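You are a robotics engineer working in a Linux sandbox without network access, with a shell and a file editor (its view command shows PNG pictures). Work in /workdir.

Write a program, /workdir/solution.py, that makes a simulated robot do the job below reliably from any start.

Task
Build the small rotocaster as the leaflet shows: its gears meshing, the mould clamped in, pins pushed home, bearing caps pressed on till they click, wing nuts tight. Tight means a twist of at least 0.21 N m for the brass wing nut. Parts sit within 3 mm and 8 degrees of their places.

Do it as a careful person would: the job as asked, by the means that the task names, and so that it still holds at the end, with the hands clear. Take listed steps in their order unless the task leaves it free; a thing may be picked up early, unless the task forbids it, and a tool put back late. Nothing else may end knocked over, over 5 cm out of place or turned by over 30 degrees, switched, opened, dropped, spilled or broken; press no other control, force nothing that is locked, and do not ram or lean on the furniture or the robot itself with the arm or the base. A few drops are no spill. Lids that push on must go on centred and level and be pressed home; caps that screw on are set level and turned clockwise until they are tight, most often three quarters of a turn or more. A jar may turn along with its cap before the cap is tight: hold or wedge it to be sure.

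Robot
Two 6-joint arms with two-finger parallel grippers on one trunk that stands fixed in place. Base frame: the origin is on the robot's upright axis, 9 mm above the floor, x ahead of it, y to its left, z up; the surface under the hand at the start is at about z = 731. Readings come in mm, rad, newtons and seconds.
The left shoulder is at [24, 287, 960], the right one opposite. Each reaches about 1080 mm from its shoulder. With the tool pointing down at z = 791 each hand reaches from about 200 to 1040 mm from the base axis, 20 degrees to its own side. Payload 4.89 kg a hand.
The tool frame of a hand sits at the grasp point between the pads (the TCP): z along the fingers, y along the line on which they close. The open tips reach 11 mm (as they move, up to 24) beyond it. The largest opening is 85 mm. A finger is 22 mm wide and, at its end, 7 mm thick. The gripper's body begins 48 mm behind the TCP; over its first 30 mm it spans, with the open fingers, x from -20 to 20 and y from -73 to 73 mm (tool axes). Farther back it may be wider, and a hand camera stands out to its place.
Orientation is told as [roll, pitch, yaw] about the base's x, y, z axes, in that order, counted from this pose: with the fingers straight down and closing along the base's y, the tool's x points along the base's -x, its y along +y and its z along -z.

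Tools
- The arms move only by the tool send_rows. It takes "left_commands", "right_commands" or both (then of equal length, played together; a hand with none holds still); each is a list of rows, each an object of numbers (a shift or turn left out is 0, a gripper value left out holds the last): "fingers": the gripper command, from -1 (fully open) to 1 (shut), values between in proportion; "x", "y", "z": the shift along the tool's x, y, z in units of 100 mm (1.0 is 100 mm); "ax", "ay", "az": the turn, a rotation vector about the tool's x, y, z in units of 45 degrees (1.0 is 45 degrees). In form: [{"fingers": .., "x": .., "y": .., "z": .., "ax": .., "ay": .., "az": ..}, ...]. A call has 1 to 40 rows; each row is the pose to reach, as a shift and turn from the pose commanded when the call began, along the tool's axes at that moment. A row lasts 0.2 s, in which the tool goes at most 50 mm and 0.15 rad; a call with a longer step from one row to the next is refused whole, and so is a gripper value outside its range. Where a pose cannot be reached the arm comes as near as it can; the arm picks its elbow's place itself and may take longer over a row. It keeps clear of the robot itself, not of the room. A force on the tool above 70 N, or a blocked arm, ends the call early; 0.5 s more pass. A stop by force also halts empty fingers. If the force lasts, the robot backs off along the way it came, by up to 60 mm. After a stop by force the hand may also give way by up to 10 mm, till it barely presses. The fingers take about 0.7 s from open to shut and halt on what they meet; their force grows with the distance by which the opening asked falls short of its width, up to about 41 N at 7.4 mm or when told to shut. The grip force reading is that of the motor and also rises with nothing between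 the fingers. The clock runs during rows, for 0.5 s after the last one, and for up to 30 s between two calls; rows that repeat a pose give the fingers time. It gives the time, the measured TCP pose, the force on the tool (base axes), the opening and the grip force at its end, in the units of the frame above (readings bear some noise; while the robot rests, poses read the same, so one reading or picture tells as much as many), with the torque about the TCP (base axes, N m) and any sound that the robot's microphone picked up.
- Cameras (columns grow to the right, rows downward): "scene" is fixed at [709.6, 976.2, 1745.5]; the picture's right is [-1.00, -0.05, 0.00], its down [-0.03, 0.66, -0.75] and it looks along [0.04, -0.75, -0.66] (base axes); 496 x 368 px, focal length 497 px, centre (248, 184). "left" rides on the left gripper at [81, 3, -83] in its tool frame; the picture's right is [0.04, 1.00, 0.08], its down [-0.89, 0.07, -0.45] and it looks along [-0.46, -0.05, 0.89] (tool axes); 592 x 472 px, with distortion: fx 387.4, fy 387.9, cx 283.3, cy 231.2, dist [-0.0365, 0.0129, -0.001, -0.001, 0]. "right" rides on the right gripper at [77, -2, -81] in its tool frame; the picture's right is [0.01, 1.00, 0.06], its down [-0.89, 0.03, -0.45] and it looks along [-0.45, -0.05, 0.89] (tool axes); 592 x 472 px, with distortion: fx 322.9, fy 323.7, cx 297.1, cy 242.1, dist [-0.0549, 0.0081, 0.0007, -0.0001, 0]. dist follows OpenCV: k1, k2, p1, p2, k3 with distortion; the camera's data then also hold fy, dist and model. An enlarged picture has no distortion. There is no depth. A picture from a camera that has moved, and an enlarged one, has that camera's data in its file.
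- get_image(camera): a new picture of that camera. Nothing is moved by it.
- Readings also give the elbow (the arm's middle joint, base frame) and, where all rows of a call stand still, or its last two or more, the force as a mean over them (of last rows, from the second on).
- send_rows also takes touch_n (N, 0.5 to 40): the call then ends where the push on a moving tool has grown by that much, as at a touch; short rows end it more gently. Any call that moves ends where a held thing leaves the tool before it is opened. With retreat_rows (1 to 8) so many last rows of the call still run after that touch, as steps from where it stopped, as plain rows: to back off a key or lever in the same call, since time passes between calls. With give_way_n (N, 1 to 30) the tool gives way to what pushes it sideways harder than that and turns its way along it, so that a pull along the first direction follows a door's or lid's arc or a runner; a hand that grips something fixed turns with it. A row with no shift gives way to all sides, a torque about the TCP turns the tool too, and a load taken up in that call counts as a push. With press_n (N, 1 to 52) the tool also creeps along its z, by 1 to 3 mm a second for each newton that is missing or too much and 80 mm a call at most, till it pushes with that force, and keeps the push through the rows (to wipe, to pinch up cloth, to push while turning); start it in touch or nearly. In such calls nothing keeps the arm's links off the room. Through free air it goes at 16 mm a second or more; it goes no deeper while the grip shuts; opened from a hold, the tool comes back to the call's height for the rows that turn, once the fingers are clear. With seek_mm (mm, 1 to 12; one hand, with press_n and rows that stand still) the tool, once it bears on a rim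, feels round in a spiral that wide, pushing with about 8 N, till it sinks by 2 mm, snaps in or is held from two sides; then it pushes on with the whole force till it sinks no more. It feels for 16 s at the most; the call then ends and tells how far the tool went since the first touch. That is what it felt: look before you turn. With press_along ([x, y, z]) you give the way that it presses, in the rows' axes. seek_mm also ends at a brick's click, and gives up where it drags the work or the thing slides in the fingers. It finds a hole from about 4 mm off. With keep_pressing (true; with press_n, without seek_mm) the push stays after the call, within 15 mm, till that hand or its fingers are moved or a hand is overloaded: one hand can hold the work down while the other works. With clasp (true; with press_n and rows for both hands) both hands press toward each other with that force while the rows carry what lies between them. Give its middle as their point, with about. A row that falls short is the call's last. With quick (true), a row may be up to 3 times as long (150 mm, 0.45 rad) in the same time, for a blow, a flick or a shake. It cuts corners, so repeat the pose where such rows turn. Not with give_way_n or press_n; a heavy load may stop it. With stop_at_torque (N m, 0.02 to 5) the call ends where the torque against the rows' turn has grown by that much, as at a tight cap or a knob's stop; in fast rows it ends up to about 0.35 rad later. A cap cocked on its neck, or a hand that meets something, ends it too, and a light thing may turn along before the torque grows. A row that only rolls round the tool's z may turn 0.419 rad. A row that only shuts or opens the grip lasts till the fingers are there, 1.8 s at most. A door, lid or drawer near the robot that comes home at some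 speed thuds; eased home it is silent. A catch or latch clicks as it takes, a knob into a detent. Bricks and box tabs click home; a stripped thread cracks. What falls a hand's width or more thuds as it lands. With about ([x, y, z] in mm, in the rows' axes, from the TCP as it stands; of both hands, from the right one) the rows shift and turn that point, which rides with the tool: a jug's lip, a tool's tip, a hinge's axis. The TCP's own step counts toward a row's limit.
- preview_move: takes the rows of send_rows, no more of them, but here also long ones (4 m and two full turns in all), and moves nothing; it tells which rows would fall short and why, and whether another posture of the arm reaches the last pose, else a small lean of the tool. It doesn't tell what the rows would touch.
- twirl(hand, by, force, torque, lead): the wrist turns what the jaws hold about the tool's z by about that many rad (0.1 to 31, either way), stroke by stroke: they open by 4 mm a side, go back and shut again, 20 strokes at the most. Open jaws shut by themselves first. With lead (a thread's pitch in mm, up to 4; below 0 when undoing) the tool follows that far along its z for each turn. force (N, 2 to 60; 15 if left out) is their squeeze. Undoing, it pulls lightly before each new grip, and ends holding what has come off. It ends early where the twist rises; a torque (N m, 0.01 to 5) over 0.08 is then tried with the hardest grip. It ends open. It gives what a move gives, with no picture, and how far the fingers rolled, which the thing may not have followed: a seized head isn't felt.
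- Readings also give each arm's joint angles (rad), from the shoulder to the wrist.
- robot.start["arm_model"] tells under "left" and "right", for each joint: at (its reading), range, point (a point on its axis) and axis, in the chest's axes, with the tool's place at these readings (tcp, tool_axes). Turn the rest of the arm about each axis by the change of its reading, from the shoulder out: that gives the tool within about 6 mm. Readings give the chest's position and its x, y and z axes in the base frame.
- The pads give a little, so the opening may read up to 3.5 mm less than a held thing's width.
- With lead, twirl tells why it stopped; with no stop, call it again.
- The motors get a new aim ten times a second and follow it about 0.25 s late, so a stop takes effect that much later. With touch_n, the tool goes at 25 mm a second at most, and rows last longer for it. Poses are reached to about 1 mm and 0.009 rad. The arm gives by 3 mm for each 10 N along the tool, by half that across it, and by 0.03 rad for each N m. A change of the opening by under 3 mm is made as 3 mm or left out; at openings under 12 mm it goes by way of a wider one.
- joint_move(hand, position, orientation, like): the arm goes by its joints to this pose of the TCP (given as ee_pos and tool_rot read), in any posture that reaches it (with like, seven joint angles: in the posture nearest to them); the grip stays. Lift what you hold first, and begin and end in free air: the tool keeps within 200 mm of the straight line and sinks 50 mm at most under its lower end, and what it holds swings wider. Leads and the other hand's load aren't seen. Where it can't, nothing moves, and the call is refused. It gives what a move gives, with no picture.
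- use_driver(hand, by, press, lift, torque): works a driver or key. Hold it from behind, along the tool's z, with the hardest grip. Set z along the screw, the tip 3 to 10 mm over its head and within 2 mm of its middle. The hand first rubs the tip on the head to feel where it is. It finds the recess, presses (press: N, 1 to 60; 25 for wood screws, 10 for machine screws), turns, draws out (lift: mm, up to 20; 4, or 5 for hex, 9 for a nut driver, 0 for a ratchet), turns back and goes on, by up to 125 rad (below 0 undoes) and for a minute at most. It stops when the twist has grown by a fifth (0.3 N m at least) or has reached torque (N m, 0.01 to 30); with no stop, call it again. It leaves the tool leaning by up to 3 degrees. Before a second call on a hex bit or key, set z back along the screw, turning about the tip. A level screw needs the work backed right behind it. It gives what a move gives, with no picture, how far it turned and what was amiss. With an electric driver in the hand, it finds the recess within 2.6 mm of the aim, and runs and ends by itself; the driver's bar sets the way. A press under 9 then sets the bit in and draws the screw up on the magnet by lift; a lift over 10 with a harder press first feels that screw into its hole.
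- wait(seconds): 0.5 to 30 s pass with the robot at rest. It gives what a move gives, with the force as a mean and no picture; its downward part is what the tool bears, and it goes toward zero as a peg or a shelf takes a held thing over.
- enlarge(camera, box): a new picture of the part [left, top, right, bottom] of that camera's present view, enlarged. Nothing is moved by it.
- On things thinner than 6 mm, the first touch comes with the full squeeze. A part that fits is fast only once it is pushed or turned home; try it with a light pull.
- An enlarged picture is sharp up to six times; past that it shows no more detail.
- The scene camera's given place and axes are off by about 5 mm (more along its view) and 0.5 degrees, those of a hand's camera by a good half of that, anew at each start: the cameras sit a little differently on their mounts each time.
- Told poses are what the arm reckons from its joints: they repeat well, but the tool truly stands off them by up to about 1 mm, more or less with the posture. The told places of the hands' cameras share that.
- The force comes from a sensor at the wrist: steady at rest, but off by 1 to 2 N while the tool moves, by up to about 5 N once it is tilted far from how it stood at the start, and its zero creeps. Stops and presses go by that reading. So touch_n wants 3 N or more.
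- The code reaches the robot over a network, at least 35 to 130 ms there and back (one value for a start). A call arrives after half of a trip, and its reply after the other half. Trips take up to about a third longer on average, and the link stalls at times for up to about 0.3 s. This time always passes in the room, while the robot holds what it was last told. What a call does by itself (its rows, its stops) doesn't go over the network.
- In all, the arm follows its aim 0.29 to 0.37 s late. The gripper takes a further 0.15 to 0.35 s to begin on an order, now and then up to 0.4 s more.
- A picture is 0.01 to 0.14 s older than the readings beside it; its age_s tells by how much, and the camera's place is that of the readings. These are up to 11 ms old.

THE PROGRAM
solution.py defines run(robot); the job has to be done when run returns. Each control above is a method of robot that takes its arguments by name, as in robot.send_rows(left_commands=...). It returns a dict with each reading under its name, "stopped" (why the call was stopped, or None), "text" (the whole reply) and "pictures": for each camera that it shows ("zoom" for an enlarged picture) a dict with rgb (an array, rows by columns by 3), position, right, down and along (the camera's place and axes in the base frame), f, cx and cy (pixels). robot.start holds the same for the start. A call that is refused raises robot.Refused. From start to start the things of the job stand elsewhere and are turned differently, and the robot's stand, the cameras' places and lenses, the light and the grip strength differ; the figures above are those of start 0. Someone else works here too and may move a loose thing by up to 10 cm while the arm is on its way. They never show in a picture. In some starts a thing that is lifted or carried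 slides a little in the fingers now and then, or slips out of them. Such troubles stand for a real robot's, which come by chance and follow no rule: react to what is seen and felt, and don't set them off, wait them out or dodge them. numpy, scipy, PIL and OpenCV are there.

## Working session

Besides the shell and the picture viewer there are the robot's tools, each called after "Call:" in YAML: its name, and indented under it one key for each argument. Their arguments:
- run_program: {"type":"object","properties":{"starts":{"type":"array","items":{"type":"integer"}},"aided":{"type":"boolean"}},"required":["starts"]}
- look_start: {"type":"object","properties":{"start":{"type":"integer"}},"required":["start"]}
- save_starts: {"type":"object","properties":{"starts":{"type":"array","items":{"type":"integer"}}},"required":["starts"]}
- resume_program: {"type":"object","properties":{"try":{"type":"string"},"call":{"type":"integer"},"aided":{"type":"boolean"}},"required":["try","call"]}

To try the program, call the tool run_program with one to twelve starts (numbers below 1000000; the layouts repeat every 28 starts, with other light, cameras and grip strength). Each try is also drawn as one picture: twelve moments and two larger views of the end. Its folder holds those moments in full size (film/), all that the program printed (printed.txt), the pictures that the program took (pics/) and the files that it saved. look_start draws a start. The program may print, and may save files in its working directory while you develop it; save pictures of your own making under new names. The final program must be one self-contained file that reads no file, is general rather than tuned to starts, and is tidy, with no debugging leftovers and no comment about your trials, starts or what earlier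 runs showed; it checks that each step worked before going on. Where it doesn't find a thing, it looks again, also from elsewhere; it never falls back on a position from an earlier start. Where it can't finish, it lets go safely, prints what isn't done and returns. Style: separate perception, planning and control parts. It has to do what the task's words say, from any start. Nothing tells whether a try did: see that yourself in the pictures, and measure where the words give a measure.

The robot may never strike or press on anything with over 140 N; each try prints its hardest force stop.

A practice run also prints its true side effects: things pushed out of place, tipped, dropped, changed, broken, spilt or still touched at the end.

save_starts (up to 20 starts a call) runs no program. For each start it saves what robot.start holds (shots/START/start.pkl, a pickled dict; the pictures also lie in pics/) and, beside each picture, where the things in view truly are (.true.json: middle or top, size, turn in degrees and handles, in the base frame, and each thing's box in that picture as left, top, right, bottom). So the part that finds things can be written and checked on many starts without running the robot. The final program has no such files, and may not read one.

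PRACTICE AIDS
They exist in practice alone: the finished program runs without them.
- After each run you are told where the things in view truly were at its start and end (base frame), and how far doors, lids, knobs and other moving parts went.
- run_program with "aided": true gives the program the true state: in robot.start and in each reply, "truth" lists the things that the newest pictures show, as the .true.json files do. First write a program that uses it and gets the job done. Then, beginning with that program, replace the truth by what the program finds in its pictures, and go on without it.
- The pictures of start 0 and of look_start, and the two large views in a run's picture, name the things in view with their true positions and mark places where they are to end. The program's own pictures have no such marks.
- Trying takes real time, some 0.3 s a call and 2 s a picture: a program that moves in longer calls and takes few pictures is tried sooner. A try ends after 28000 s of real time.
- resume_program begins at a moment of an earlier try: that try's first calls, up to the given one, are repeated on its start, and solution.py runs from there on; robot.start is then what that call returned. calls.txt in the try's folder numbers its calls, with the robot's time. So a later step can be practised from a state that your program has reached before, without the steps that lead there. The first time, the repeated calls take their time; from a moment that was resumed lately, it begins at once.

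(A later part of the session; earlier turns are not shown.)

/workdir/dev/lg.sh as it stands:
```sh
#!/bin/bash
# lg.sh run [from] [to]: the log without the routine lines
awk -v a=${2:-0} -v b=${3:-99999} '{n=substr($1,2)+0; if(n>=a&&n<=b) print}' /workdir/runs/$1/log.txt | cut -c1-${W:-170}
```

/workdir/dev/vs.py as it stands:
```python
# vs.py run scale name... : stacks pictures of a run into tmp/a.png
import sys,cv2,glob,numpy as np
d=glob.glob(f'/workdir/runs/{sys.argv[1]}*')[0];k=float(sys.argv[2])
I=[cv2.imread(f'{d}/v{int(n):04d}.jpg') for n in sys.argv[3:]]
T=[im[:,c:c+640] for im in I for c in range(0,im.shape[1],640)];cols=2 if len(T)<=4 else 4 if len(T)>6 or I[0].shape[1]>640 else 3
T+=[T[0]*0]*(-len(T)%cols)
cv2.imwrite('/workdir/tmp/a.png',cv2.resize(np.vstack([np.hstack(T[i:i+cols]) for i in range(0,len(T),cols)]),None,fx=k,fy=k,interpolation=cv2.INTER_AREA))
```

```bash
cd /workdir; cat src/30* src/50*; grep -n "crank" src/20* | cut -c1-200; sed -n '/^class Seat/,$p' src/20*
```

```text
# ======================================================================================================================
# The robot's body
# ======================================================================================================================

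HANDS = {"left": 1, "right": -1}
WIDEST = 85.2
UPPER_ARM, FOREARM, WRIST_OFFSET, WRIST_LINK, HAND_LENGTH = 425, 392, 134, 100, 242
PITCH_LIMIT, ROLL_LIMIT = 4.72, 2.97


def tip_reach(width):
    """How far the finger tips reach beyond the TCP at an opening."""
    return np.sqrt(57.5 ** 2 - (width / 2 - 5.6) ** 2) - 33.5


def finger_link(side, start, end, breadth, thickness):
    start, end = (np.array([0, side * y, z]) for y, z in (start, end))
    along = unit(end - start)
    return Solid((start + end) / 2, np.c_[X, cross(along, X), along],
                 np.array([breadth, thickness, norm(end - start) + thickness / 2]) / 2, "black")


@lru_cache(maxsize=None)
def gripper_boxes(width):
    """The gripper at a whole-numbered opening, in the tool's frame."""
    tip, pad = tip_reach(width), width / 2
    knuckle = (57.6 + 0.072 * width, -61 - 0.3 * width)
    return Boxes.of(both_sides(lambda s: [
        box(22, (s * pad, s * (pad + 7.5)), (tip - 37.5, tip)),
        box(15, (s * (pad + 7), s * (pad + 14)), (tip - 42, tip - 5.5)),
        box(27, (s * (pad + 2), s * (pad + 33)), (tip - 57, tip - 41)),
        finger_link(s, (13.2, -77), (pad + 7.6, tip - 44), 39, 12),
        finger_link(s, (pad + 26.5, tip - 50), knuckle, 27, 12),
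        finger_link(s, (30, -84), knuckle, 27, 14)]) + [
        box(40, 48, (-62, -48)), box((-34, 34), 84, (-100, -60)), box(76, 76, (-150, -100)),
        box((-58, -30), 38, (-121, -81)), box((68, 106), 38, (-116, -74)), box((30, 90), 24, (-135, -95))])


def tool_down(position, roll=0.0, pitch=0.0, yaw=0.0):
    """The tool's pose for angles as the robot tells them."""
    return pose(position, turn(yaw * Z) @ turn(pitch * Y) @ turn(roll * X) @ np.diag([-1.0, 1, -1]))


class ArmModel:
    """The kinematics of one arm, with its elbow up. Its methods but links take one pose or an array of them."""

    def __init__(self, hand, start):
        self.side = HANDS[hand]
        self.root = np.add(start["chest position"], start["arm_model"][hand]["point"][0])

    def _wrist(self, position, pointing):
        """The wrist, the arm's heading, its sideways direction and the fifth axis, shortened near the singularity."""
        wrist = position - HAND_LENGTH * pointing - self.root
        swing = np.arcsin(WRIST_OFFSET / np.maximum(norm(wrist[..., :2]), WRIST_OFFSET))
        angle = (np.arctan2(wrist[..., 1], wrist[..., 0]) + self.side * swing)[..., None]
        ahead, aside = np.cos(angle) * X + np.sin(angle) * Y, np.cos(angle) * Y - np.sin(angle) * X
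        return wrist, ahead, aside, cross(pointing, aside)

    def tool(self, position, pointing, roll):
        """The tool's pose that points a given way with a given roll of the last joint."""
        back = -unit(self._wrist(position, pointing)[3])
        return pose(position, np.stack([back, cross(pointing, back), pointing], 1) @ turn(roll * Z))

    def roll(self, tool):
        fifth = self._wrist(tool[..., :3, 3], tool[..., :3, 2])[3]
        return np.arctan2(dot(tool[..., :3, 1], fifth), -dot(tool[..., :3, 0], fifth))

    def slack(self, tool):
        """How much farther the arm could stretch; below zero where it can't take the pose or would meet itself."""
        pointing, roll = tool[..., :3, 2], self.roll(tool)
        wrist, ahead, aside, fifth = self._wrist(tool[..., :3, 3], pointing)
        bend = wrist - WRIST_LINK * unit(fifth)
        span = np.hypot(dot(bend, ahead), bend[..., 2])
        pitch = (np.arctan2(dot(bend, ahead), bend[..., 2]) + np.arctan2(fifth[..., 2], dot(fifth, ahead))
                 + np.arccos(np.clip((FOREARM ** 2 + span ** 2 - UPPER_ARM ** 2) / (2 * FOREARM * span), -1, 1)))
        sound = ((norm(fifth) > 0.45) & (dot(unit(fifth), Z) > -0.8) & (pointing[..., 2] < 0.04) & (span > 260)
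                 & (dot(bend, ahead) > 130) & (pitch < PITCH_LIMIT) & (np.abs(roll) < ROLL_LIMIT)
                 & (self.side * dot(pointing, aside) < 0.73 - 0.07 * np.cos(roll)))
        return np.where(sound, UPPER_ARM + FOREARM - 6 - span, -np.inf)

    def links(self, tool):
        pointing = tool[:3, 2]
        wrist, ahead, aside, fifth = self._wrist(tool[:3, 3], pointing)
        inward = -self.side * aside
        bend = wrist - WRIST_LINK * unit(fifth) - WRIST_OFFSET * inward
        rise = np.arctan2(bend[2], bend @ ahead) + np.arccos(
            min(1, (UPPER_ARM ** 2 + bend @ bend - FOREARM ** 2) / (2 * UPPER_ARM * norm(bend))))
        elbow = UPPER_ARM * (np.cos(rise) * ahead + np.sin(rise) * Z)
        ends = self.root + np.array([
            (138 * inward, elbow + 138 * inward), (elbow + 160 * inward, elbow), (elbow, bend),
            (bend - 20 * inward, bend + WRIST_OFFSET * inward), (wrist - 125 * unit(fifth), wrist),
            (wrist - 25 * pointing, wrist + 80 * pointing)])
        return Boxes.capsules(ends[:, 0], ends[:, 1], (62, 62, 48, 44, 44, 44))
# ======================================================================================================================
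# Planning: ways for the arms, and places to look from
# ======================================================================================================================

ROW_SHIFT, ROW_TURN = 45.0, 0.135
MARGIN = 18.0


def glide(model, start, goal):
    """Poses, one to a row, along which the tool's place, its pointing and the last joint all change evenly."""
    ends = np.array([np.r_[tool[:3, 3], tool[:3, 2], model.roll(tool)] for tool in (start, goal)])
    count = int(norm(goal[:3, 3] - start[:3, 3]) / ROW_SHIFT) + 1
    while True:
        poses = [model.tool(state[:3], unit(state[3:6]), state[6]) for state in np.linspace(*ends, count + 1)]
        widest = max(norm(difference(a, b)[3:]) for a, b in itertools.pairwise(poses))
        if widest < ROW_TURN or count > 150:
            return poses[1:]
        count = int(count * widest / ROW_TURN) + 1


def within_reach(model, tool):
    """The pose, drawn in toward the arm's root as far as it takes to reach it."""
    pointing, roll, inward = tool[:3, 2], model.roll(tool), unit((model.root - tool[:3, 3]) * (1, 1, 0))
    for _ in range(20):
        if model.slack(tool) < 8:
            tool = model.tool(tool[:3, 3] + 12 * inward, pointing, roll)
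    return tool


def backed_off(tool, distance):
    return tool @ pose(-distance * Z)


def strain(model, tools):
    """How awkward poses are for an arm: by their lean, the stretch and the roll; endless where out of reach."""
    lean = np.arccos(np.clip(-tools[..., 2, 2], -1, 1))
    return (lean / 0.7) ** 2 + np.maximum(0, 50 - model.slack(tools)) / 45 + (model.roll(tools) / 4.5) ** 2 + np.where(
        model.slack(tools) < 0, np.inf, 0)


class Surroundings:
    """What one arm has to keep clear of. A load gets more room, as it may slide in the fingers."""

    def __init__(self, world, arm):
        self.arm, self.table, self.margin = arm, world.table, MARGIN * (2 if arm.held else 1)
        self.boxes = Boxes.join([world.obstacles([arm.held]), arm.other.body().grown(20)])

    def gap(self, tool, width=None):
        """The room about the arm and its load at a pose; below zero also where the pose is out of bounds."""
        arm = self.arm
        loads = [arm.held.at(tool @ arm.hold)] if arm.held else []
        if arm.model.slack(tool) < -2 or tool[0, 3] < 330 or not all(self.table.holds(load.centre) for load in loads):
            return -np.inf
        return Boxes.join([arm.body(tool, width), *(load.boxes for load in loads)]).gap(self.boxes, self.margin)

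    def way_out(self, width):
        """Poses that lead the arm from where it stands to where it is free, with as little ado as will do."""
        start = self.arm.aim
        ways = [distance * unit(way) for distance in (0, 25, 50, 90)
                for way in (Z, -start[:3, 2], Z - X, Z + X, Z + Y, Z - Y)]
        way = next((way for way in ways if self.gap(shifted(start, way), width) > 0), ways[0])
        return [shifted(start, share * way) for share in np.linspace(0, 1, int(norm(way) / 10) + 1)]

    def route(self, goal, width=None, roundabout=True):
        """Poses, one to a row, that lead the arm to the goal and ease it in there, or None."""
        model, (*way_out, start) = self.arm.model, self.way_out(width)
        ends = [(tool[:3, 3], self.gap(tool, width)) for tool in (start, goal)]
        if ends[1][1] < 0.5:
            return None

        def is_clear(tool):
            needed = [max(gap, 0) - 1 + 0.12 * max(0, norm(tool[:3, 3] - end) - 40) for end, gap in ends]
            return self.gap(tool, width) >= min(margin, *needed)

        for count, stops in enumerate(itertools.islice(self._detours(start, goal), 150 if roundabout else 11)):
            margin = np.interp(count, (30, 60, 130), (self.margin, MARGIN, 4))
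            poses = [tool for a, b in itertools.pairwise([start, *stops, goal]) for tool in glide(model, a, b)]
            if all(map(is_clear, poses)) and all(is_clear(between(a, b, share)) for share in (1 / 3, 2 / 3)
                                                 for a, b in itertools.pairwise([start, *poses])):
                poses = [*way_out, start, *poses]
                return poses[1:-1] + [between(poses[-2], goal, share) for share in (0.55, 0.85, 1)]
        return None

    def _detours(self, start, goal):
        """Yields lists of poses to go by: none, ever higher ones, ones to the arm's own side, then random ones."""
        model, level = self.arm.model, max(start[2, 3], goal[2, 3])

        def over(outs, rise, spread=0):
            ups = [shifted(tool, np.r_[DICE.normal(0, spread, 2), max(0, level + rise - tool[2, 3])]) for tool in outs]
            stops = [outs[0], *(within_reach(model, tool) for tool in ups), outs[1]]
            return [tool for tool in stops if min(norm(difference(tool, end)) for end in (start, goal)) > 1]

        yield []
        for rise, back in itertools.product((0, 35, 70, 115, 180, 260), (0, 70)):
            yield over([backed_off(tool, back) for tool in (start, goal)], rise)
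        for first, last, rise in itertools.product((200, 400, 0), (0, 250), (0, 90, 200)):
            yield over([shifted(start, first * model.side * Y), shifted(goal, last * model.side * Y)], rise)
        while True:
            outs = [shifted(tool, DICE.choice([0, 30, 100]) * DICE.normal((-0.5, model.side, 1), 1))
                    for tool in (start, goal)]
            yield over(outs, DICE.uniform(30, 250), DICE.choice([15, 80]))


def parking_pose(arm, floor):
    return tool_down((470, 560 * arm.model.side, floor + 330))


def edge_information(part, eye, focus, spread, screens):
    """What the part's edges near a point tell an eye about its shift and turn there, as a 6 x 6 matrix."""
    points, tangents, outward = part.shape.outline(apply(inverse(part.pose), eye))
    points, tangents = apply(part.pose, points + outward), tangents @ part.pose[:3, :3].T
    seen = np.nonzero(norm(points - focus) < norm(points - focus).min() + spread)[0]
    step = len(seen) // 100 + 1
    seen = seen[::step]
    for screen in screens:
        seen = seen[~screen.blocks(eye, points[seen])]
    normals = unit(cross(points[seen] - eye, tangents[seen]))
    slopes = np.c_[normals, cross(points[seen] - focus, normals) / min(part.shape.radius, 60)]
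    return step * slopes.T @ slopes


def measuring_worth(world, arm, parts, focus):
    """A measure of how much an eye adds to the arm's own view of the parts about a point."""
    screens, spread = [arm.body(), *world.parts], np.clip(parts[0].shape.radius, 65, 120)
    known = [edge_information(part, arm.eye, focus, spread, screens) / 4 + np.eye(6) for part in parts]
    return lambda eye: np.log(norm(cross(unit(eye - focus), unit(arm.eye - focus))) + 0.01) - sum(
        np.log(np.trace(np.linalg.inv(edge_information(part, eye, focus, spread, screens) + information)))
        for part, information in zip(parts, known))


def searching_worth(world, focus, spread, eyes):
    """A measure of how much an eye adds to the earlier ones' views of the surroundings of a point."""
    spots = focus + spread * np.array([(x, y, 0) for x in np.linspace(-1, 1, 7) for y in np.linspace(-1, 1, 7)])

    def shown(eye):
        return ~np.any([part.blocks(eye, spots) for part in world.parts], 0)

    weights = 1 / (1 + np.sum([shown(eye) for eye in eyes], 0))
    return lambda eye: np.log(np.sum(weights * shown(eye)) * unit(eye - focus)[2] ** 0.5 + 0.1) + 1.5 * np.log(
        min([norm(cross(unit(eye - focus), unit(other - focus))) for other in eyes] + [0.7]) + 0.01)


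def viewing_poses(world, arm, focus, distance, worth):
    """Yields poses from which the arm's camera faces a point, those first that are worth most and soon reached."""
    bearings = [(a * DEG, e * DEG) for a in range(0, 360, 20) for e in (15, 30, 48, 70)]
    outward = np.array([(np.cos(a) * np.cos(e), np.sin(a) * np.cos(e), np.sin(e)) for a, e in bearings])
    spins = np.array([turn(k * np.pi / 6 * Z) @ turn(0.25 * Y) for k in range(12)])
    tools = np.tile(np.eye(4), (len(outward), 2, len(spins), 1, 1))
    tools[..., :3, :3] = frame_along(-outward)[:, None, None] @ spins
    distances = np.array([distance, distance + 110])[:, None]
    tools[..., :3, 3] = focus + distances[..., None] * outward[:, None, None] - tools[..., :3, :3] @ arm.mount[:3, 3]
    turning = norm(tools[..., :3, 2] - arm.aim[:3, 2]) + np.abs(arm.model.roll(tools) - arm.model.roll(arm.aim))
    effort = (np.maximum(norm(tools[..., :3, 3] - arm.aim[:3, 3]) / ROW_SHIFT, turning / ROW_TURN) / 60
              + (distances - distance) / 400 + arm.dislike(tools) / 3)
    effort[arm.model.slack(tools) < 10] = np.inf
    for k in np.nonzero(np.isfinite(effort).any((1, 2)))[0]:
        effort[k] -= worth(focus + distance * outward[k])
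    surroundings = Surroundings(world, arm)
    for k in np.argsort(effort, axis=None)[:np.isfinite(effort).sum()]:
        if surroundings.gap(tools.reshape(-1, 4, 4)[k]) >= MARGIN:
            yield tools.reshape(-1, 4, 4)[k]
4:# Each part is drawn as it stands in the machine: x along the base toward the crank, y toward the gears, z up.
93:    "crank": Kind(
251:    Seat("crank", "outer frame", (156.5, 0, 12), 19.5, -X, backing=(-166, 0, 41), play=(0.5, 1, 1, 0.14, 0.04, 0.04)),
class Seat:
    """Where a part goes on its host, over what depth it is guided, and along which of its own axes it goes in.

    The nose is the point of the part that goes in first. The backing is the point of the machine, in the base's
    frame, that has to be held against a level push. The play is how far the part may shift and turn once it is home.
    """
    name: str
    host: str
    position: tuple
    depth: float
    way: np.ndarray = field(default_factory=lambda: -Z)
    rotation: np.ndarray = field(default_factory=lambda: np.eye(3))
    nose: tuple = (0, 0, 0)
    backing: tuple = None
    play: tuple = (0.7, 0.7, 0.2, 0.015, 0.015, 0.02)

    def frame(self, host):
        return host.pose @ pose(np.multiply(self.position, host.scale), self.rotation)

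    def poses(self, part, host):
        """The poses in which the part may go in; a nut may start at any angle."""
        if self.name == "wing nut":
            return [self.frame(host) @ pose(rotation=turn(angle * DEG * Z)) for angle in range(0, 360, 30)]
        return part.same_poses(self.frame(host))

    def direction(self, host):
        return self.frame(host)[:3, :3] @ self.way

    def mouth(self, host):
        return apply(self.frame(host), (self.nose - self.way * self.depth) * host.scale)

    def offset(self, part, host):
        """The part's shift and turn from its place, in the seat's axes."""
        frame = self.frame(host)
        nearest = part.at(frame).nearest_pose(part.same_poses(part.pose))
        return difference(inverse(frame) @ nearest, np.eye(4))

    def excess(self, part, host):
        off = self.offset(part, host)
        return off - np.clip(off, np.negative(self.play), self.play)

    def holds(self, part, host, leeway=1.0):
        """Whether the part is home."""
        off = self.excess(part, host) / leeway
        return norm(cross(off[:3], self.way)) < 2 and -1.3 < off[:3] @ self.way < 4 and norm(off[3:]) < 5 * DEG

    def guides(self, part, host):
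        """Whether the part has gone in, at least part of the way."""
        off = self.excess(part, host)
        return (norm(cross(off[:3], self.way)) < 2 + self.depth / 10 and abs(off[:3] @ self.way) < self.depth - 1
                and norm(cross(off[3:], self.way)) < 8 * DEG)


# The leaflet's steps, in its order.
SEATS = [
    *(Seat("upright", "base", (145 * s, 0, 20), 34, play=(0.7, 0.7, 0.1, 0.03, 0.03, 0.02)) for s in SIDES),
    *(Seat("pin", "base", (166 * s, 0, 41), 40, -X, rotation, (-40, 0, 0), (-166 * s, 0, 41), (0.5, 2, 2, 9, 0.1, 0.1))
      for s, rotation in zip(SIDES, (np.eye(3), HALF_TURN))),
    *(Seat("rest", "base", (50 * s, 0, 9), 11, play=(0.7, 0.7, 0.1, 0.005, 0.06, 0.01)) for s in SIDES),
    Seat("outer frame", "base", (0, 0, 117.5), 16, play=(2.5, 1.5, 0.3, 0.03, 0.003, 0.01)),
    *(Seat("long cap", "upright", (0, 0, 116), 10) for s in SIDES),
    Seat("inner frame", "outer frame", (0, 0, 0), 21, play=(0.7, 1.5, 0.3, 0.005, 0.03, 0.01)),
    *(Seat("short cap", "outer frame", (0, -72 * s, 24), 10) for s in SIDES),
    Seat("mould", "inner frame", (0, 0, 6), 6, play=(1.2, 1.2, 0.1, 0.005, 0.005, 0.03)),
    Seat("clamp bar", "inner frame", (0, 0, 52), 19.4, play=(1, 1, 0.2, 0.02, 0.015, 0.02)),
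    *(Seat("wing nut", "inner frame", (0, -47 * s, 64), 7.4, play=(0.3, 0.3, 0.7, 0.01, 0.01, 9)) for s in SIDES),
    Seat("crank", "outer frame", (156.5, 0, 12), 19.5, -X, backing=(-166, 0, 41), play=(0.5, 1, 1, 0.14, 0.04, 0.04)),
]
AXLE_SEAT = next(seat for seat in SEATS if seat.name == "outer frame")
```

```bash
cd /workdir; cat src/60*; grep -h -A1 "grip crank" -A12 runs/04[016]*/log.txt | grep "\] in " | tr '\n' ' '
```

```text
# ======================================================================================================================
# Control: the arms
# ======================================================================================================================

MOST_ROWS = 40


def steps_between(start, goal, shift=ROW_SHIFT, angle=ROW_TURN):
    """Poses, one to a row, on the straight way from the start to the goal."""
    way = difference(goal, start)
    count = int(max(norm(way[:3]) / shift, norm(way[3:]) / angle)) + 1
    return [between(start, goal, (k + 1) / count) for k in range(count)]


class Arm:
    """One arm with its gripper and its camera. The aim is its commanded pose, the tool its measured one."""

    def __init__(self, rig, hand):
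        self.rig, self.hand = rig, hand
        self.model = ArmModel(hand, rig.robot.start)
        self.held, self.hold, self.dropped = None, None, None
        self.whim = np.zeros((3, 3))
        self.read(rig.robot.start)
        self.aim = self.tool
        self.camera = Camera()
        self.lens = View(rig.robot.start["pictures"][hand], self.camera, None)
        self.mount = inverse(self.tool) @ self.lens.told

    def read(self, reply):
        self.tool = tool_down(reply[f"{self.hand}_ee_pos"], *reply[f"{self.hand}_tool_rot"])
        self.width = reply[f"{self.hand}_width"]
        self.force = np.array(reply.get(f"{self.hand}_mean force", reply[f"{self.hand}_wrist_force"]))
        self.torque = np.array(reply[f"{self.hand}_wrist_torque"])
        self.carry_along()

    def carry_along(self):
        if self.held:
            self.held.pose = self.tool @ self.hold

    def take(self, part):
        """Notes that the part, as it now stands, rides with the tool."""
        self.held, self.hold = part, inverse(self.tool) @ part.pose

    @property
    def roll(self):
        return self.model.roll(self.tool)

    @property
    def other(self):
        return next(arm for arm in self.rig.arms if arm is not self)

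    @property
    def eye(self):
        return (self.tool @ self.mount)[:3, 3]

    def faces(self, point):
        """Whether the point is near the middle of the camera's view."""
        return unit(apply(inverse(self.tool @ self.mount), point))[2] > 0.99

    def dislike(self, tools):
        """A cost by the tool's attitude. Its whim is drawn anew after a setback, so that a new try goes another way."""
        return np.sum(tools[..., :3, :3] * self.whim, (-2, -1))

    def body(self, tool=None, width=None):
        tool, width = self.tool if tool is None else tool, self.width if width is None else width
        return Boxes.join([gripper_boxes(round(width)).moved(tool), self.model.links(tool)])

    def rows(self, poses, opening=None):
        rows = []
        for frame in poses:
            step = inverse(self.aim) @ frame
            values = np.r_[step[:3, 3] / 100, turn_vector(step[:3, :3]) / (45 * DEG)]
            rows.append(dict(zip(("x", "y", "z", "ax", "ay", "az"), values.tolist())))
            if opening is not None:
                rows[-1]["fingers"] = float(np.clip(1 - 2 * opening / WIDEST, -1, 1))
        return rows

    def follow(self, poses, opening=None, rest=0, **options):
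        """Goes through the poses, one to a row, and rests for some rows. Tells why it was stopped, if it was."""
        return self.rig.follow({self: poses + poses[-1:] * rest}, opening, **options)

    def move(self, goal, speed=ROW_SHIFT, **options):
        """Takes the aim straight to the goal, at so many mm a row."""
        return self.follow(steps_between(self.aim, goal, speed, min(ROW_TURN, speed / 150)), **options)

    def steer(self, goal, speed=15, rest=2, **options):
        """Takes the measured tool, which must be at rest, straight to the goal."""
        self.aim = self.tool
        return self.move(goal, speed, rest=rest, **options)

    def settle(self, goal, point, way, tolerance=0.3):
        """Steers to the goal, and comes anew till a point in the tool's frame is true across the way.

        The arm leaves out very small changes and lands a little differently each time.
        """
        self.steer(goal)
        for count in range(8):
            off = difference(goal, self.tool, point)[:3]
            if norm(cross(off, way)) < tolerance * (1 + count / 8):
                break
            aim = shifted(self.aim, 0.6 * off)
            self.follow([shifted(aim, 2 - 3 * way)] * 2 + [aim], rest=1)

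    def way_left(self, home, way):
        return way @ difference(home, self.tool)[:3]

    def advance(self, home, way, beyond, **options):
        """Goes slowly along a way, without any change across it, to a little beyond a pose."""
        return self.shift(way * (self.way_left(home, way) + beyond), 2, **options)

    def align(self, home, way):
        """Takes the tool onto the line along which it goes home, no deeper than it is."""
        self.steer(shifted(home, -self.way_left(home, way) * way), 5)

    def press(self, way, force, **options):
        """Lets the tool creep along a way till it pushes with a force."""
        self.follow([self.aim] * 5, press_n=force, press_along=(way @ self.aim[:3, :3]).tolist(), **options)
        trace("seek", self.rig.robot.text)
        self.aim = self.tool

    def push(self, home, way, force, until=None):
        """Pushes home ever harder, up to a force or till a sound is heard, and eases off. Tells if it was heard."""
        free, heard = self.force, bool(until) and until in self.rig.heard
        for _ in range(30):
            load = free - self.force
            if heard or load @ way > force or self.way_left(home, way) < -7:
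                break
            give = 0.1 * cross(way, cross(way, load))
            self.shift(way * np.clip(0.4 * (force - load @ way), 1.5, 5) + give, 3, rest=1)
            heard = bool(until) and until in self.rig.heard
        trace("pushed", free - self.force, heard)
        for _ in range(8):
            if (load := (free - self.force) @ way) > 6:
                self.shift(-0.27 * load * way, 5, rest=1)
        return heard

    def draw(self, way, force):
        """Pulls the held part along a way, with no more than a force, and tells whether it came along."""
        start = self.aim
        trace("mark", self.force)
        if stopped := self.shift(way, 10, touch_n=force):
            self.move(start, 10, rest=1)
        trace("drawn", Counted.mark - self.force, bool(stopped))
        return not stopped

    def spin(self, angle, speed, **options):
        """Rolls the tool about its own axis, by so many rad a row."""
        angles = np.linspace(0, angle, int(np.ceil(abs(angle) / speed)) + 1)[1:]
        return self.follow([self.aim @ pose(rotation=turn(step * Z)) for step in angles], **options)

    def shift(self, way, speed=15, **options):
        return self.move(shifted(self.aim, way), speed, **options)

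    def set_fingers(self, opening):
        return self.follow([self.aim] * 2, opening)

    def look(self, points=None, margin=12.0):
        """A view of all that the camera sees, or one enlarged about the given points."""
        low, high = np.zeros(2), self.lens.size
        if points is not None:
            local = apply(inverse(self.tool @ self.mount @ self.camera.frame), points)
            scale = self.lens.focal / np.maximum(local[:, 2:], 20)
            low, high = (np.clip(pick((local[:, :2] + way * margin) * scale, 0) + self.lens.middle, 0, self.lens.size)
                         for pick, way in ((np.min, -1), (np.max, 1)))
            half = self.lens.size * max(*((high - low) / self.lens.size), 1 / 6) / 2
            middle = np.clip((low + high) / 2, half, self.lens.size - half)
            low, high = middle - half, middle + half
        reply = self.rig.robot.enlarge(camera=self.hand, box=[round(float(v)) for v in (*low, *high)])
        picture = reply["pictures"]["zoom"]
        self.tool = camera_frame(picture) @ inverse(self.mount)
        self.carry_along()
        return View(picture, self.camera, Boxes.join([arm.body() for arm in self.rig.arms]))


class Rig:
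    """The robot with its two arms."""

    def __init__(self, robot):
        self.robot = robot
        self.arms = [Arm(self, hand) for hand in HANDS]
        self.heard = ""

    def call(self, control, **arguments):
        try:
            reply = getattr(self.robot, control)(**arguments)
        except self.robot.Refused as refusal:
            raise Setback(f"the robot refused a move: {refusal}") from refusal
        for arm in self.arms:
            arm.read(reply)
        self.heard = reply["text"].partition("heard:")[2]
        trace("reply", reply["stopped"], self.heard, reply["text"])
        for arm in self.arms:
            if arm.held and (arm.width < 2 or f"({arm.hand} hand): the held thing left" in reply["text"]):
                arm.held, arm.dropped, arm.aim = None, arm.held, arm.tool
                raise Setback(f"the {arm.dropped.name} has slipped out of the fingers")
        return reply["stopped"] or ("out of reach" if "out of reach" in reply["text"] else None)

    def follow(self, ways, opening=None, **options):
        """Plays the arms' lists of poses together."""
        length = max(map(len, ways.values()))
        for first in range(0, length, MOST_ROWS):
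            pieces = {arm: (way + way[-1:] * (length - len(way)))[first:first + MOST_ROWS] for arm, way in ways.items()}
            stopped = self.call("send_rows", **options,
                                **{f"{arm.hand}_commands": arm.rows(piece, opening) for arm, piece in pieces.items()})
            for arm, piece in pieces.items():
                arm.aim = arm.tool if stopped else piece[-1]
            if stopped:
                return stopped
        return None
[1154] in [-1.46 13.26 -0.15] [1167] in [1.69 9.34 0.42] [1214] in [-0.18 -0.62  0.11] [1182] in [ 0.28 -0.67 -0.13] [1202] in [ 0.38 15.27  2.15] [969] in [0.73 8.62 0.61] [1132] in [ 0.5  -1.2   1.18] [873] in [ 0.13 -0.69  0.03] [992] in [-0.19 -0.33  0.88] [1205] in [ 0.62 -0.94 -0.05] [1142] in [-0.87 11.84  0.92] [1009] in [-0.02 -1.64  0.32] [1063] in [-2.61 12.13  1.34] [1157] in [ 2.44 12.48  0.91] [1115] in [ 1.06 12.47  0.13] [1181] in [-0.58 -0.31  0.52] [1213] in [ 0.16 -0.66  0.07] [976] in [ 1.34 11.17  1.28] [1120] in [-0.4  -0.98  0.16] [1087] in [-0.93 12.77  0.93] [1236] in [-0.41 -0.74  0.58] [1180] in [ 0.16 -0.75  0.54] [1111] in [-0.84 11.16  1.25] [1487] in [-1.73 12.47 -0.61] [943] in [ 1.92 12.21  1.34] [1259] in [ 1.32 13.64  1.32] [1300] in [ 0.7  -0.11 -0.69] [994] in [-1.19  9.7   1.19] [1305] in [-0.2  -0.04 -0.37] [871] in [ 0.25 -0.39  0.25] [970] in [ 0.11 -0.45 -0.93] [1205] in [-2.07 13.48  1.37] [953] in [-0.88 13.61  0.74] [1197] in [-0.84 -0.6   0.81] 
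```

```bash
cd /workdir; sed -n 93,103p src/20*; for f in runs/04[016]*/log.txt runs/03[368]*/log.txt; do grep -A16 "grip crank" $f | grep -E "\] (in|pushed|seated crank|seek)" | sed 's/^\[[0-9]*\] //; s/False//; s/  */ /g' | cut -c1-60 | tr '\n' '|' | awk -v f=$(basename $(dirname $f)) '{print f, $0}' ; done | grep pushed | cut -c1-210
```

```text
    "crank": Kind(
        1, [box((0, 22), (-72, 12), 22, "black", 0.8), box((0, 20), 9, 9),
            rod((22, -60, 0), X, 34, 18, "orange", 3)],
        [Pinch((11, -39.5, 0), X, 22), Pinch((36, -60, 0), Y, 18, 1), Pinch((11, -30, 0), Z, 22, 2)]),
    "long cap": Kind(
        2, [box(18, 56, (0, 16), "blue", 0.6)] + both_sides(lambda s: [rod((0, 18 * s, 0), Z, 16, 7)]),
        [Pinch((0, 0, 8), Y, 56), Pinch((0, 0, 8), X, 18, 0.3), Pinch((0, 0, 8), Z, 16, 2)],
        (HALF_TURN,), 2, hides_its_top=True),
    "short cap": Kind(
        2, [box(44, 16, (0, 16), "yellow", 0.6)] + both_sides(lambda s: [rod((15 * s, 0, 0), Z, 16, 7)]),
        [Pinch((0, 0, 8), X, 44), Pinch((0, 0, 8), Y, 16, 0.3), Pinch((0, 0, 8), Z, 16, 2)],
040_start132 in [-1.46 13.26 -0.15]|pushed [ 3.4 -7.3 -2.7] |seated crank [-0.16 0.53 -0.17] [ 5.87 0.27 -0.03]|
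040_start134 in [1.69 9.34 0.42]|pushed [-2.5 -9.9 -1.4] |seated crank [ 0.05 -0.22 -0.47] [ 6.39 -0.04 0.22]|
040_start138 in [ 0.38 15.27 2.15]|pushed [ 0. -13.3 -1.6] |seated crank [-0.39 -0.03 -0.12] [6.34 0.12 0.22]|
040_start139 in [0.73 8.62 0.61]|pushed [ 0.5 -4.3 -2.4] |seated crank [-0.1 0.12 -0.3 ] [ 6.28 -0.27 -0.36]|
040_start144 in [-0.87 11.84 0.92]|pushed [ 0.9 -8.8 -1.7] |seated crank [-0.45 0.67 -0.05] [ 6.32 -0.18 0.21]|
041_start146 in [-2.61 12.13 1.34]|pushed [-0.1 -7.3 -0.9] |seated crank [-0. -0.15 -0.41] [ 5.8 -0.32 0.02]|
041_start147 in [ 2.44 12.48 0.91]|pushed [ -1.2 -11.8 -0.3] |seated crank [-0.19 0.5 -0.08] [7.09 0.07 0.49]|
041_start148 in [ 1.06 12.47 0.13]|pushed [ -0.9 -12.5 -0.3] |seated crank [-0.22 0.67 0.04] [6.61 0.1 0.11]|
041_start151 in [ 1.34 11.17 1.28]|pushed [-0.6 -8.8 -1. ] |seated crank [-0.07 0.1 -0.29] [6.31 0.19 0.1 ]|
041_start154 in [-0.93 12.77 0.93]|pushed [ 0.9 -12.1 -0.6] |seated crank [-0.03 -0.19 -0.55] [ 5.69 -0.09 0. ]|
046_start173 in [-0.84 11.16 1.25]|pushed [ -1.2 -14.2 -0.9] |seated crank [-0.29 0.37 -0.16] [ 5.82 -0.11 0.18]|
046_start174 in [-1.73 12.47 -0.61]|pushed [ 2. -12.2 -2.5] |seated crank [ 0.19 -0.48 -0.5 ] [ 5.49 -0.14 -0.03]|
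046_start175 in [ 1.92 12.21 1.34]|pushed [ -3.6 -12.2 -0.3] |seated crank [-0.48 1.6 0.5 ] [ 4.3 -0.12 0.87]|
046_start176 in [ 1.32 13.64 1.32]|pushed [ -1.3 -12.7 -0.2] |pushed [ -2.5 -22.3 0. ] |
046_start178 in [-1.19 9.7 1.19]|pushed [-0.6 -9.5 -1.2] |seated crank [-0.46 0.68 -0.03] [6.67 0.04 0.36]|
046_start182 in [-2.07 13.48 1.37]|pushed [ 2.2 -9.9 -2.3] |seated crank [-0.32 0.55 -0.24] [6.33 0.13 0.2 ]|
046_start183 in [-0.88 13.61 0.74]|pushed [ 1.4 -9.9 0. ] |seated crank [ 0.16 -0.5 -0.51] [5.89 0.09 0.06]|
033_start109 in [-2.35 11.36 2.06]|pushed [ 2. -11.6 0.1] |seated crank [0.51 0.76 0.71] [ 6.61 -0.02 -0.08]|
033_start112 in [-0.43 11.44 0.63]|pushed [ 0.2 -11.4 -2. ] |seated crank [-0.18 0.91 0.26] [ 6.54 -0.12 -0.07]|
033_start131 in [ 0.63 13.68 0.81]|pushed [ -1. -12. -2.4] |seated crank [-0.44 0.61 0.23] [6.33 0.04 0.36]|
038_start127 in [-1.16 12.46 0.22]|pushed [ 0.5 -8.7 -2.7] |seated crank [ 0.19 -0.44 -0.67] [ 6.39 -0.19 0.2 ]|
038_start130 in [-1.38 11.82 -0.41]|pushed [ 2.1 -11. -1.5] |seated crank [-0.12 -0.09 0.07] [6.29 1.44 0.08]|
```

```bash
cd /workdir; sed -n 1250,1283p runs/046_start176/calls.txt | cut -c1-220; cd dev; python3 vs.py 046_start176 0.8 1256 1282
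```

```text
1250 2090.7 s send_rows
1251 2090.8 s enlarge
1252 2090.9 s enlarge
1253 2095.7 s send_rows
1254 2097.3 s send_rows
1255 2097.4 s enlarge
1256 2097.5 s enlarge
1257 2104.0 s send_rows
1258 2106.4 s send_rows
1259 2108.9 s send_rows
1260 2110.2 s send_rows
1261 2111.4 s send_rows
1262 2112.6 s send_rows
1263 2113.8 s send_rows
1264 2114.9 s send_rows
1265 2116.1 s send_rows
1266 2117.5 s send_rows
1267 2118.8 s send_rows
1268 2120.2 s send_rows
1269 2121.6 s send_rows
1270 2123.0 s send_rows
1271 2124.3 s send_rows
1272 2125.7 s send_rows
1273 2126.9 s send_rows
1274 2128.1 s send_rows
1275 2129.2 s send_rows
1276 2130.4 s send_rows
1277 2132.0 s send_rows
1278 2133.5 s send_rows
1279 2134.7 s send_rows
1280 2141.1 s send_rows
1281 2141.2 s enlarge
1282 2141.2 s enlarge
1283 2145.4 s enlarge
```

View /workdir/tmp/a.png

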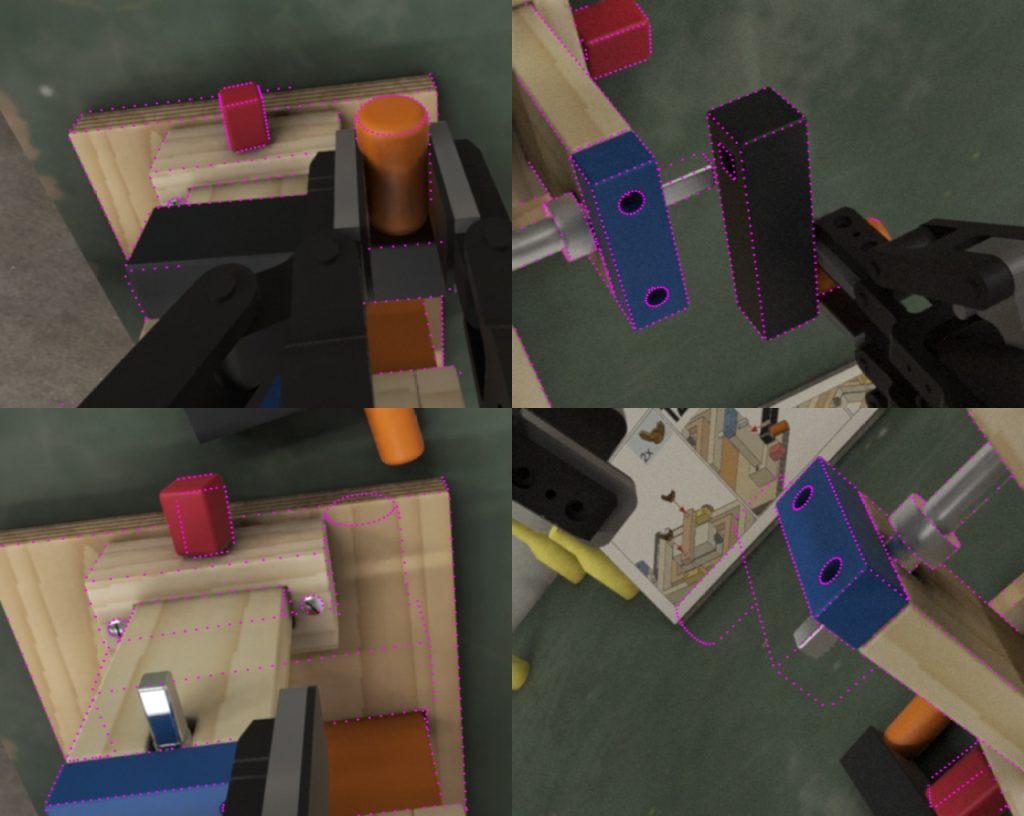

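```bash
cd /workdir; ls runs/046_start176 | grep -v -E "^(v|ck|d)[0-9]"; ls -la tmp/a.png; sed -n '/^\[1247\]/,/^\[1282\] SET/p' runs/046_start176/log.txt | cut -c1-250
```

```text
calls.txt
film
film.png
log.txt
pics
printed.txt
solution.py
-rw-r--r-- 1 agent agent 1011704 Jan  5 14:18 tmp/a.png
[1247] grip crank left 0.17 2.37 1.5 0.28
[1248] drawn [0.31 1.6  0.24] False
[1252] machine 0.58 499 [-0.26 -2.15 -0.   -0.   -0.    0.  ]
[1252] measure! 77 c82 b80 u81 p80 o85 l94
[1252] line up [ 2.06 13.29  0.14] [1.74 1.68 0.71]
[1256] measure 84 c77 b84 u84 p84 o90 l94
[1256] line up [-0.17 -0.01  0.4 ] [ 0.51 -0.36 -0.34]
[1259] in [ 1.32 13.64  1.32]
[1263] pushed [ -1.3 -12.7  -0.2] False
[1271] pushed [ -2.5 -22.3   0. ] False
[1277]   thud
[1282] measure 74 c39 b95 u89 p34 o90 l92
[1282] SETBACK the crank wasn't seen in its seat
```

```bash
cd /workdir; W=130 dev/lg.sh 046_start177 625 760 | grep -v -E "review|machine|==" | head -50; echo; grep -B3 -A2 "slipped out" runs/046_start179/log.txt runs/046_start182/log.txt -h | grep -v -E "==|SETBACK" | cut -c1-110
```

```text
[625] measure 80 s94 o91 i94
[625] seated short cap [ 0.09 -0.39  0.33] [-1.52  0.02  0.21]
[629] confirm mould 0.88
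[632] grip mould right -0.11 0.35 0.0 10.32
[633] drawn [-0.4   0.18  3.66] False
[638] measure 91 m78 o91 l88 i89 s96 s97
[639] SETBACK the mould has slid too far in the fingers
[645] confirm mould 0.89
[649] confirm mould 0.9
[652] grip mould right -0.11 1.06 0.0 9.8
[653] drawn [-0.63 -0.48  3.78] False
[657] measure 87 m74 o93 l97 l94 i88 s98 s97
[658] SETBACK the mould has slid too far in the fingers
[664] confirm mould 0.82
[668] confirm mould 0.79
[671] grip mould right -0.11 0.85 0.0 9.92
[672] drawn [ 0.12 -0.13  5.35] False
[676] measure 90 m82 o88 l94 i88 s97 s96
[677] SETBACK the mould has slid too far in the fingers
[683] confirm mould 0.92
[687] confirm mould 0.84
[690] grip mould right 0.19 -1.12 0.0 9.92
[691] drawn [-0.35  0.    3.44] False
[695] measure 91 m77 o91 l92 l95 i88 s97 s97
[696] SETBACK the mould has slid too far in the fingers
[702] confirm mould 0.82
[706] confirm mould 0.89
[709] grip mould right 0.19 -1.07 0.0 20.0
[710] drawn [ 0.2  -0.06  2.66] False
[714] measure 91 m74 o94 l94 i87 s97 s97
[715] SETBACK the mould has slid too far in the fingers
[721] confirm mould 0.83
[727] confirm mould 0.79
[730] grip mould left -0.11 -0.82 0.0 10.04
[731] drawn [-0.3  -0.31  4.  ] False
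[735] measure 90 m81 o91 l93 i91 s95 s97
[735] line up [ 0.7  -0.95 13.48] [-0.91  1.38 -0.08]
[740] measure 93 m77 o93 l94 i92 s95 s97
[740] line up [-0.76  0.5  -0.05] [0.01 0.75 0.04]
[744] measure 93 m74 o92 l93 i90 s96 s97
[744] line up [ 0.7  -0.16 -0.32] [ 0.2  -1.94 -0.14]
[749] measure 93 m75 o93 l93 i91 s96 s97
[749] line up [-0.29  0.02  0.43] [-0.43 -0.02 -0.07]
[750] in [-0.17  0.8  -0.35]
[755] measure 91 m89 o92 l93 i90 s97 s96
[755] seated mould [-0.22 -0.22 -0.51] [-1.06  0.28 -0.21]
[759] confirm clamp bar 0.96

[163] confirm upright 0.7
[166] grip upright right -0.21 0.41 0.0 9.69
[167] stopped in row 4 (right hand): the held thing left the tool; the commanded pose is now the 
[167] dropped upright [ 856.65 -101.58   90.93]
--
[321] drawn [0.11 0.   3.73] False
[321] no route right 12.76 18.13 [ 997.79 -448.61  810.88]
[323] stopped in row 5 (right hand): the held thing left the tool; the commanded pose is now the 
[323] dropped inner frame [ 713.44 -278.88  177.78]
--
[566] grip inner frame right 0.05 1.82 1.5 5.74
[567] drawn [-0.32  0.71  3.97] False
[568] stopped in row 3 (right hand): the held thing left the tool; the commanded pose is now the 
[568] dropped inner frame [ 683.1  -303.68  141.11]
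--
[677] grip outer frame left 0.11 0.72 0.5 0.28
[678] drawn [0.3  0.96 4.77] False
[679] stopped in row 4 (left hand): the held thing left the tool; the commanded pose is now the  
[679] dropped outer frame [770.46 408.16 164.68]
--
[419] confirm inner frame 0.76
[422] grip inner frame right 0.07 1.88 1.5 0.38
[423] stopped in row 4 (right hand): the held thing left the tool; the commanded pose is now the 
[423] dropped inner frame [ 761.96 -371.72   67.55]
```

```bash
cd /workdir; W=130 dev/lg.sh 046_start177 185 300 | grep -v -E "review|machine|==" | head -50; cat src/65*
```

```text
[189] confirm pin 0.63
[192] grip pin left -36.75 8.36 5.25 40.11
[194] SETBACK the fingers didn't close properly on the pin
[203] spot pin 0.82 1.75 [1023.3   -34.1   749.82]
[209] stray pin 0.78 2.26 [1023.17  -34.2    10.19] [-0.    0.03  1.  ] True
[211] confirm pin 0.61
[211] SETBACK the pin has shifted
[215] confirm pin 0.74
[215] SETBACK the pin has shifted
[219] confirm pin 0.76
[222] grip pin left -34.25 12.94 9.82 42.18
[224] SETBACK the fingers didn't close properly on the pin
[233] spot pin 0.7 2.6 [1041.21  -25.6   750.74]
[239] stray pin 0.72 2.46 [1041.44  -25.86   10.27] [0.   0.05 1.  ] True
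[241] confirm upright 0.87
[244] grip upright right -0.19 1.09 0.0 30.31
[245] drawn [0.19 0.23 1.84] False
[249] measure 85 u80 b89
[249] line up [-0.13 -0.47 13.57] [ 0.49  0.53 -0.71]
[254] measure 89 u84 b90
[254] line up [0.07 0.36 0.21] [-0.34  0.08 -0.2 ]
[255] in [0.43 1.16 0.18]
[260] measure 83 u86 b89
[260] seated upright [ 0.22 -0.01  0.34] [ 0.25 -0.1  -0.24]
[264] confirm pin 0.85
[267] grip pin right -0.13 0.99 0.83 0.49
[268] drawn [-0.04  0.24  0.55] False
[274] confirm pin 0.8
[276] gone pin 0.21 0.78
[283] spot pin 0.77 2.57 [1040.88  -25.13  750.3 ]
[289] stray pin 0.76 2.74 [1041.09  -25.64   10.72] [-0.   -0.02 -1.  ] True
[291] confirm pin 0.75
[291] SETBACK the pin has shifted
[295] confirm pin 0.74
[298] grip pin left -0.13 1.44 1.17 10.09
[299] drawn [-0.1  -0.18  0.83] False
# ======================================================================================================================
# Control: going places and looking
# ======================================================================================================================

# Poses of the left tool, mirrored for the right one, from which the table is looked over: place and told angles.
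SURVEY = [
    (735, 140, 1090, 0, 10, 0), (835, 150, 1055, 0, -3, 0), (840, 400, 1055, 0, -3, 0), (840, 650, 1055, 0, -3, 0),
    (735, 650, 1090, 0, 10, 0), (735, 390, 1090, 0, 10, 0), (640, 330, 980, 0, -45, 0), (740, 330, 990, 0, 0, 95),
    (760, 330, 990, 0, 0, 160), (740, 400, 990, -15, 0, -90), (760, 260, 1000, 25, 15, 0),
]


def survey(rig):
    """Looks the table over with both hands' cameras."""
    views = []
    for stop in SURVEY:
        ways = {}
        for arm in rig.arms:
            side = arm.model.side
            x, y, z, *angles = np.multiply(stop, (1, side, 1, side * DEG, DEG, side * DEG))
            goal = tool_down((x, y, z), *angles)
            ways[arm] = glide(arm.model, arm.aim, goal) + [goal] * 3
        if rig.follow(ways):
            raise Setback("an arm was stopped while the table was looked over")
        views += [arm.look() for arm in rig.arms]
    return views


class Scout:
    """Takes the arms from place to place, and keeps what is known of the parts up to date."""

    def __init__(self, arms, world):
        self.arms, self.world = arms, world

    def try_travel(self, arm, goal, opening=None, roundabout=True):
        """Takes the arm to the goal if there is a clear way, and tells whether there was."""
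        route = Surroundings(self.world, arm).route(goal, opening, roundabout)
        trace("route", self.world, arm, goal, opening, route)
        if route and (stopped := arm.follow(route, opening, rest=2)):
            raise Setback(f"the {arm.hand} arm was stopped on its way: {stopped}")
        return bool(route)

    def park(self, arm):
        goal = parking_pose(arm, self.world.floor)
        return norm(difference(goal, arm.aim)) < 5 or self.try_travel(arm, goal)

    def make_room(self, arm, tool):
        """Takes the other arm away if this one would come near it at a pose."""
        if arm.body(tool).gap(arm.other.body(), MARGIN) < MARGIN:
            self.park(arm.other)

    def travel(self, arm, goal, opening=None):
        """Takes the arm to the goal; unless there is a plain way, the other arm is first taken away."""
        if not self.try_travel(arm, goal, opening, roundabout=False):
            self.park(arm.other)
            if not self.try_travel(arm, goal, opening):
                raise Setback(f"there is no clear way for the {arm.hand} arm")

    def face(self, arm, focus, distance, worth):
        """Takes the arm's camera to a good place to see a point from, and tells whether it got there."""
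        poses = viewing_poses(self.world, arm, focus, distance, worth)
        return any(self.try_travel(arm, tool) for tool in itertools.islice(poses, 6))

    def look_round(self, focus, spread, distance, count=3):
        """Views from several sides of what lies within a spread about a point."""
        arm = min(self.arms, key=lambda arm: norm(arm.model.root - focus))
        self.park(arm.other)
        views, corners = [], focus + spread * np.r_[np.eye(3), -np.eye(3)]
        while len(views) < count:
            worth = searching_worth(self.world, focus, spread / 2, [view.eye for view in views])
            if not self.face(arm, focus, distance, worth):
                break
            views.append(arm.look(corners))
        return views

    def search(self, name, place):
        """Looks for a missing part round a place, and then closely at what seems to be it."""
        world = self.world
        views = self.look_round(np.r_[place[:2], world.floor + 35], 250, 400)
        trace("dump", world, name, place, views)
        if len(views) > 1:
            world.review(views)
            if part := world.spot(name, views, place):
                top = np.r_[part.centre[:2], part.boxes.reach(Z) - 2]
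                world.add_stray(part, self.look_round(top, 1.3 * part.shape.radius, 200 + part.shape.radius) or views)

    def inspect(self):
        """Looks the machine over from all sides."""
        self.world.review(self.look_round(self.world.base.centre + 90 * Z, 220, 400, count=4))

    def keep_track(self):
        """Glances about with both cameras, and looks for the parts that have gone, round where they were last."""
        world, views, sought = self.world, [arm.look() for arm in self.arms], []
        for part in world.loose():
            world.recheck(part, views)
        if not world.locate_machine(views):
            self.inspect()
        while part := next((lost for lost in world.lost if lost not in sought), None):
            sought.append(part)
            if part.name in world.missing() and len(sought) < 8:
                self.search(part.name, part.centre)
        world.lost = [part for part in world.lost if part.name in world.missing()]

    def search_all_over(self, name):
        """Looks for a missing part in one place after another, and tells whether it was found."""
        count = len(self.world.loose(name))
        for place in self.world.table.spread_places():
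            self.search(name, place)
            if len(self.world.loose(name)) > count:
                return True
        return False
```

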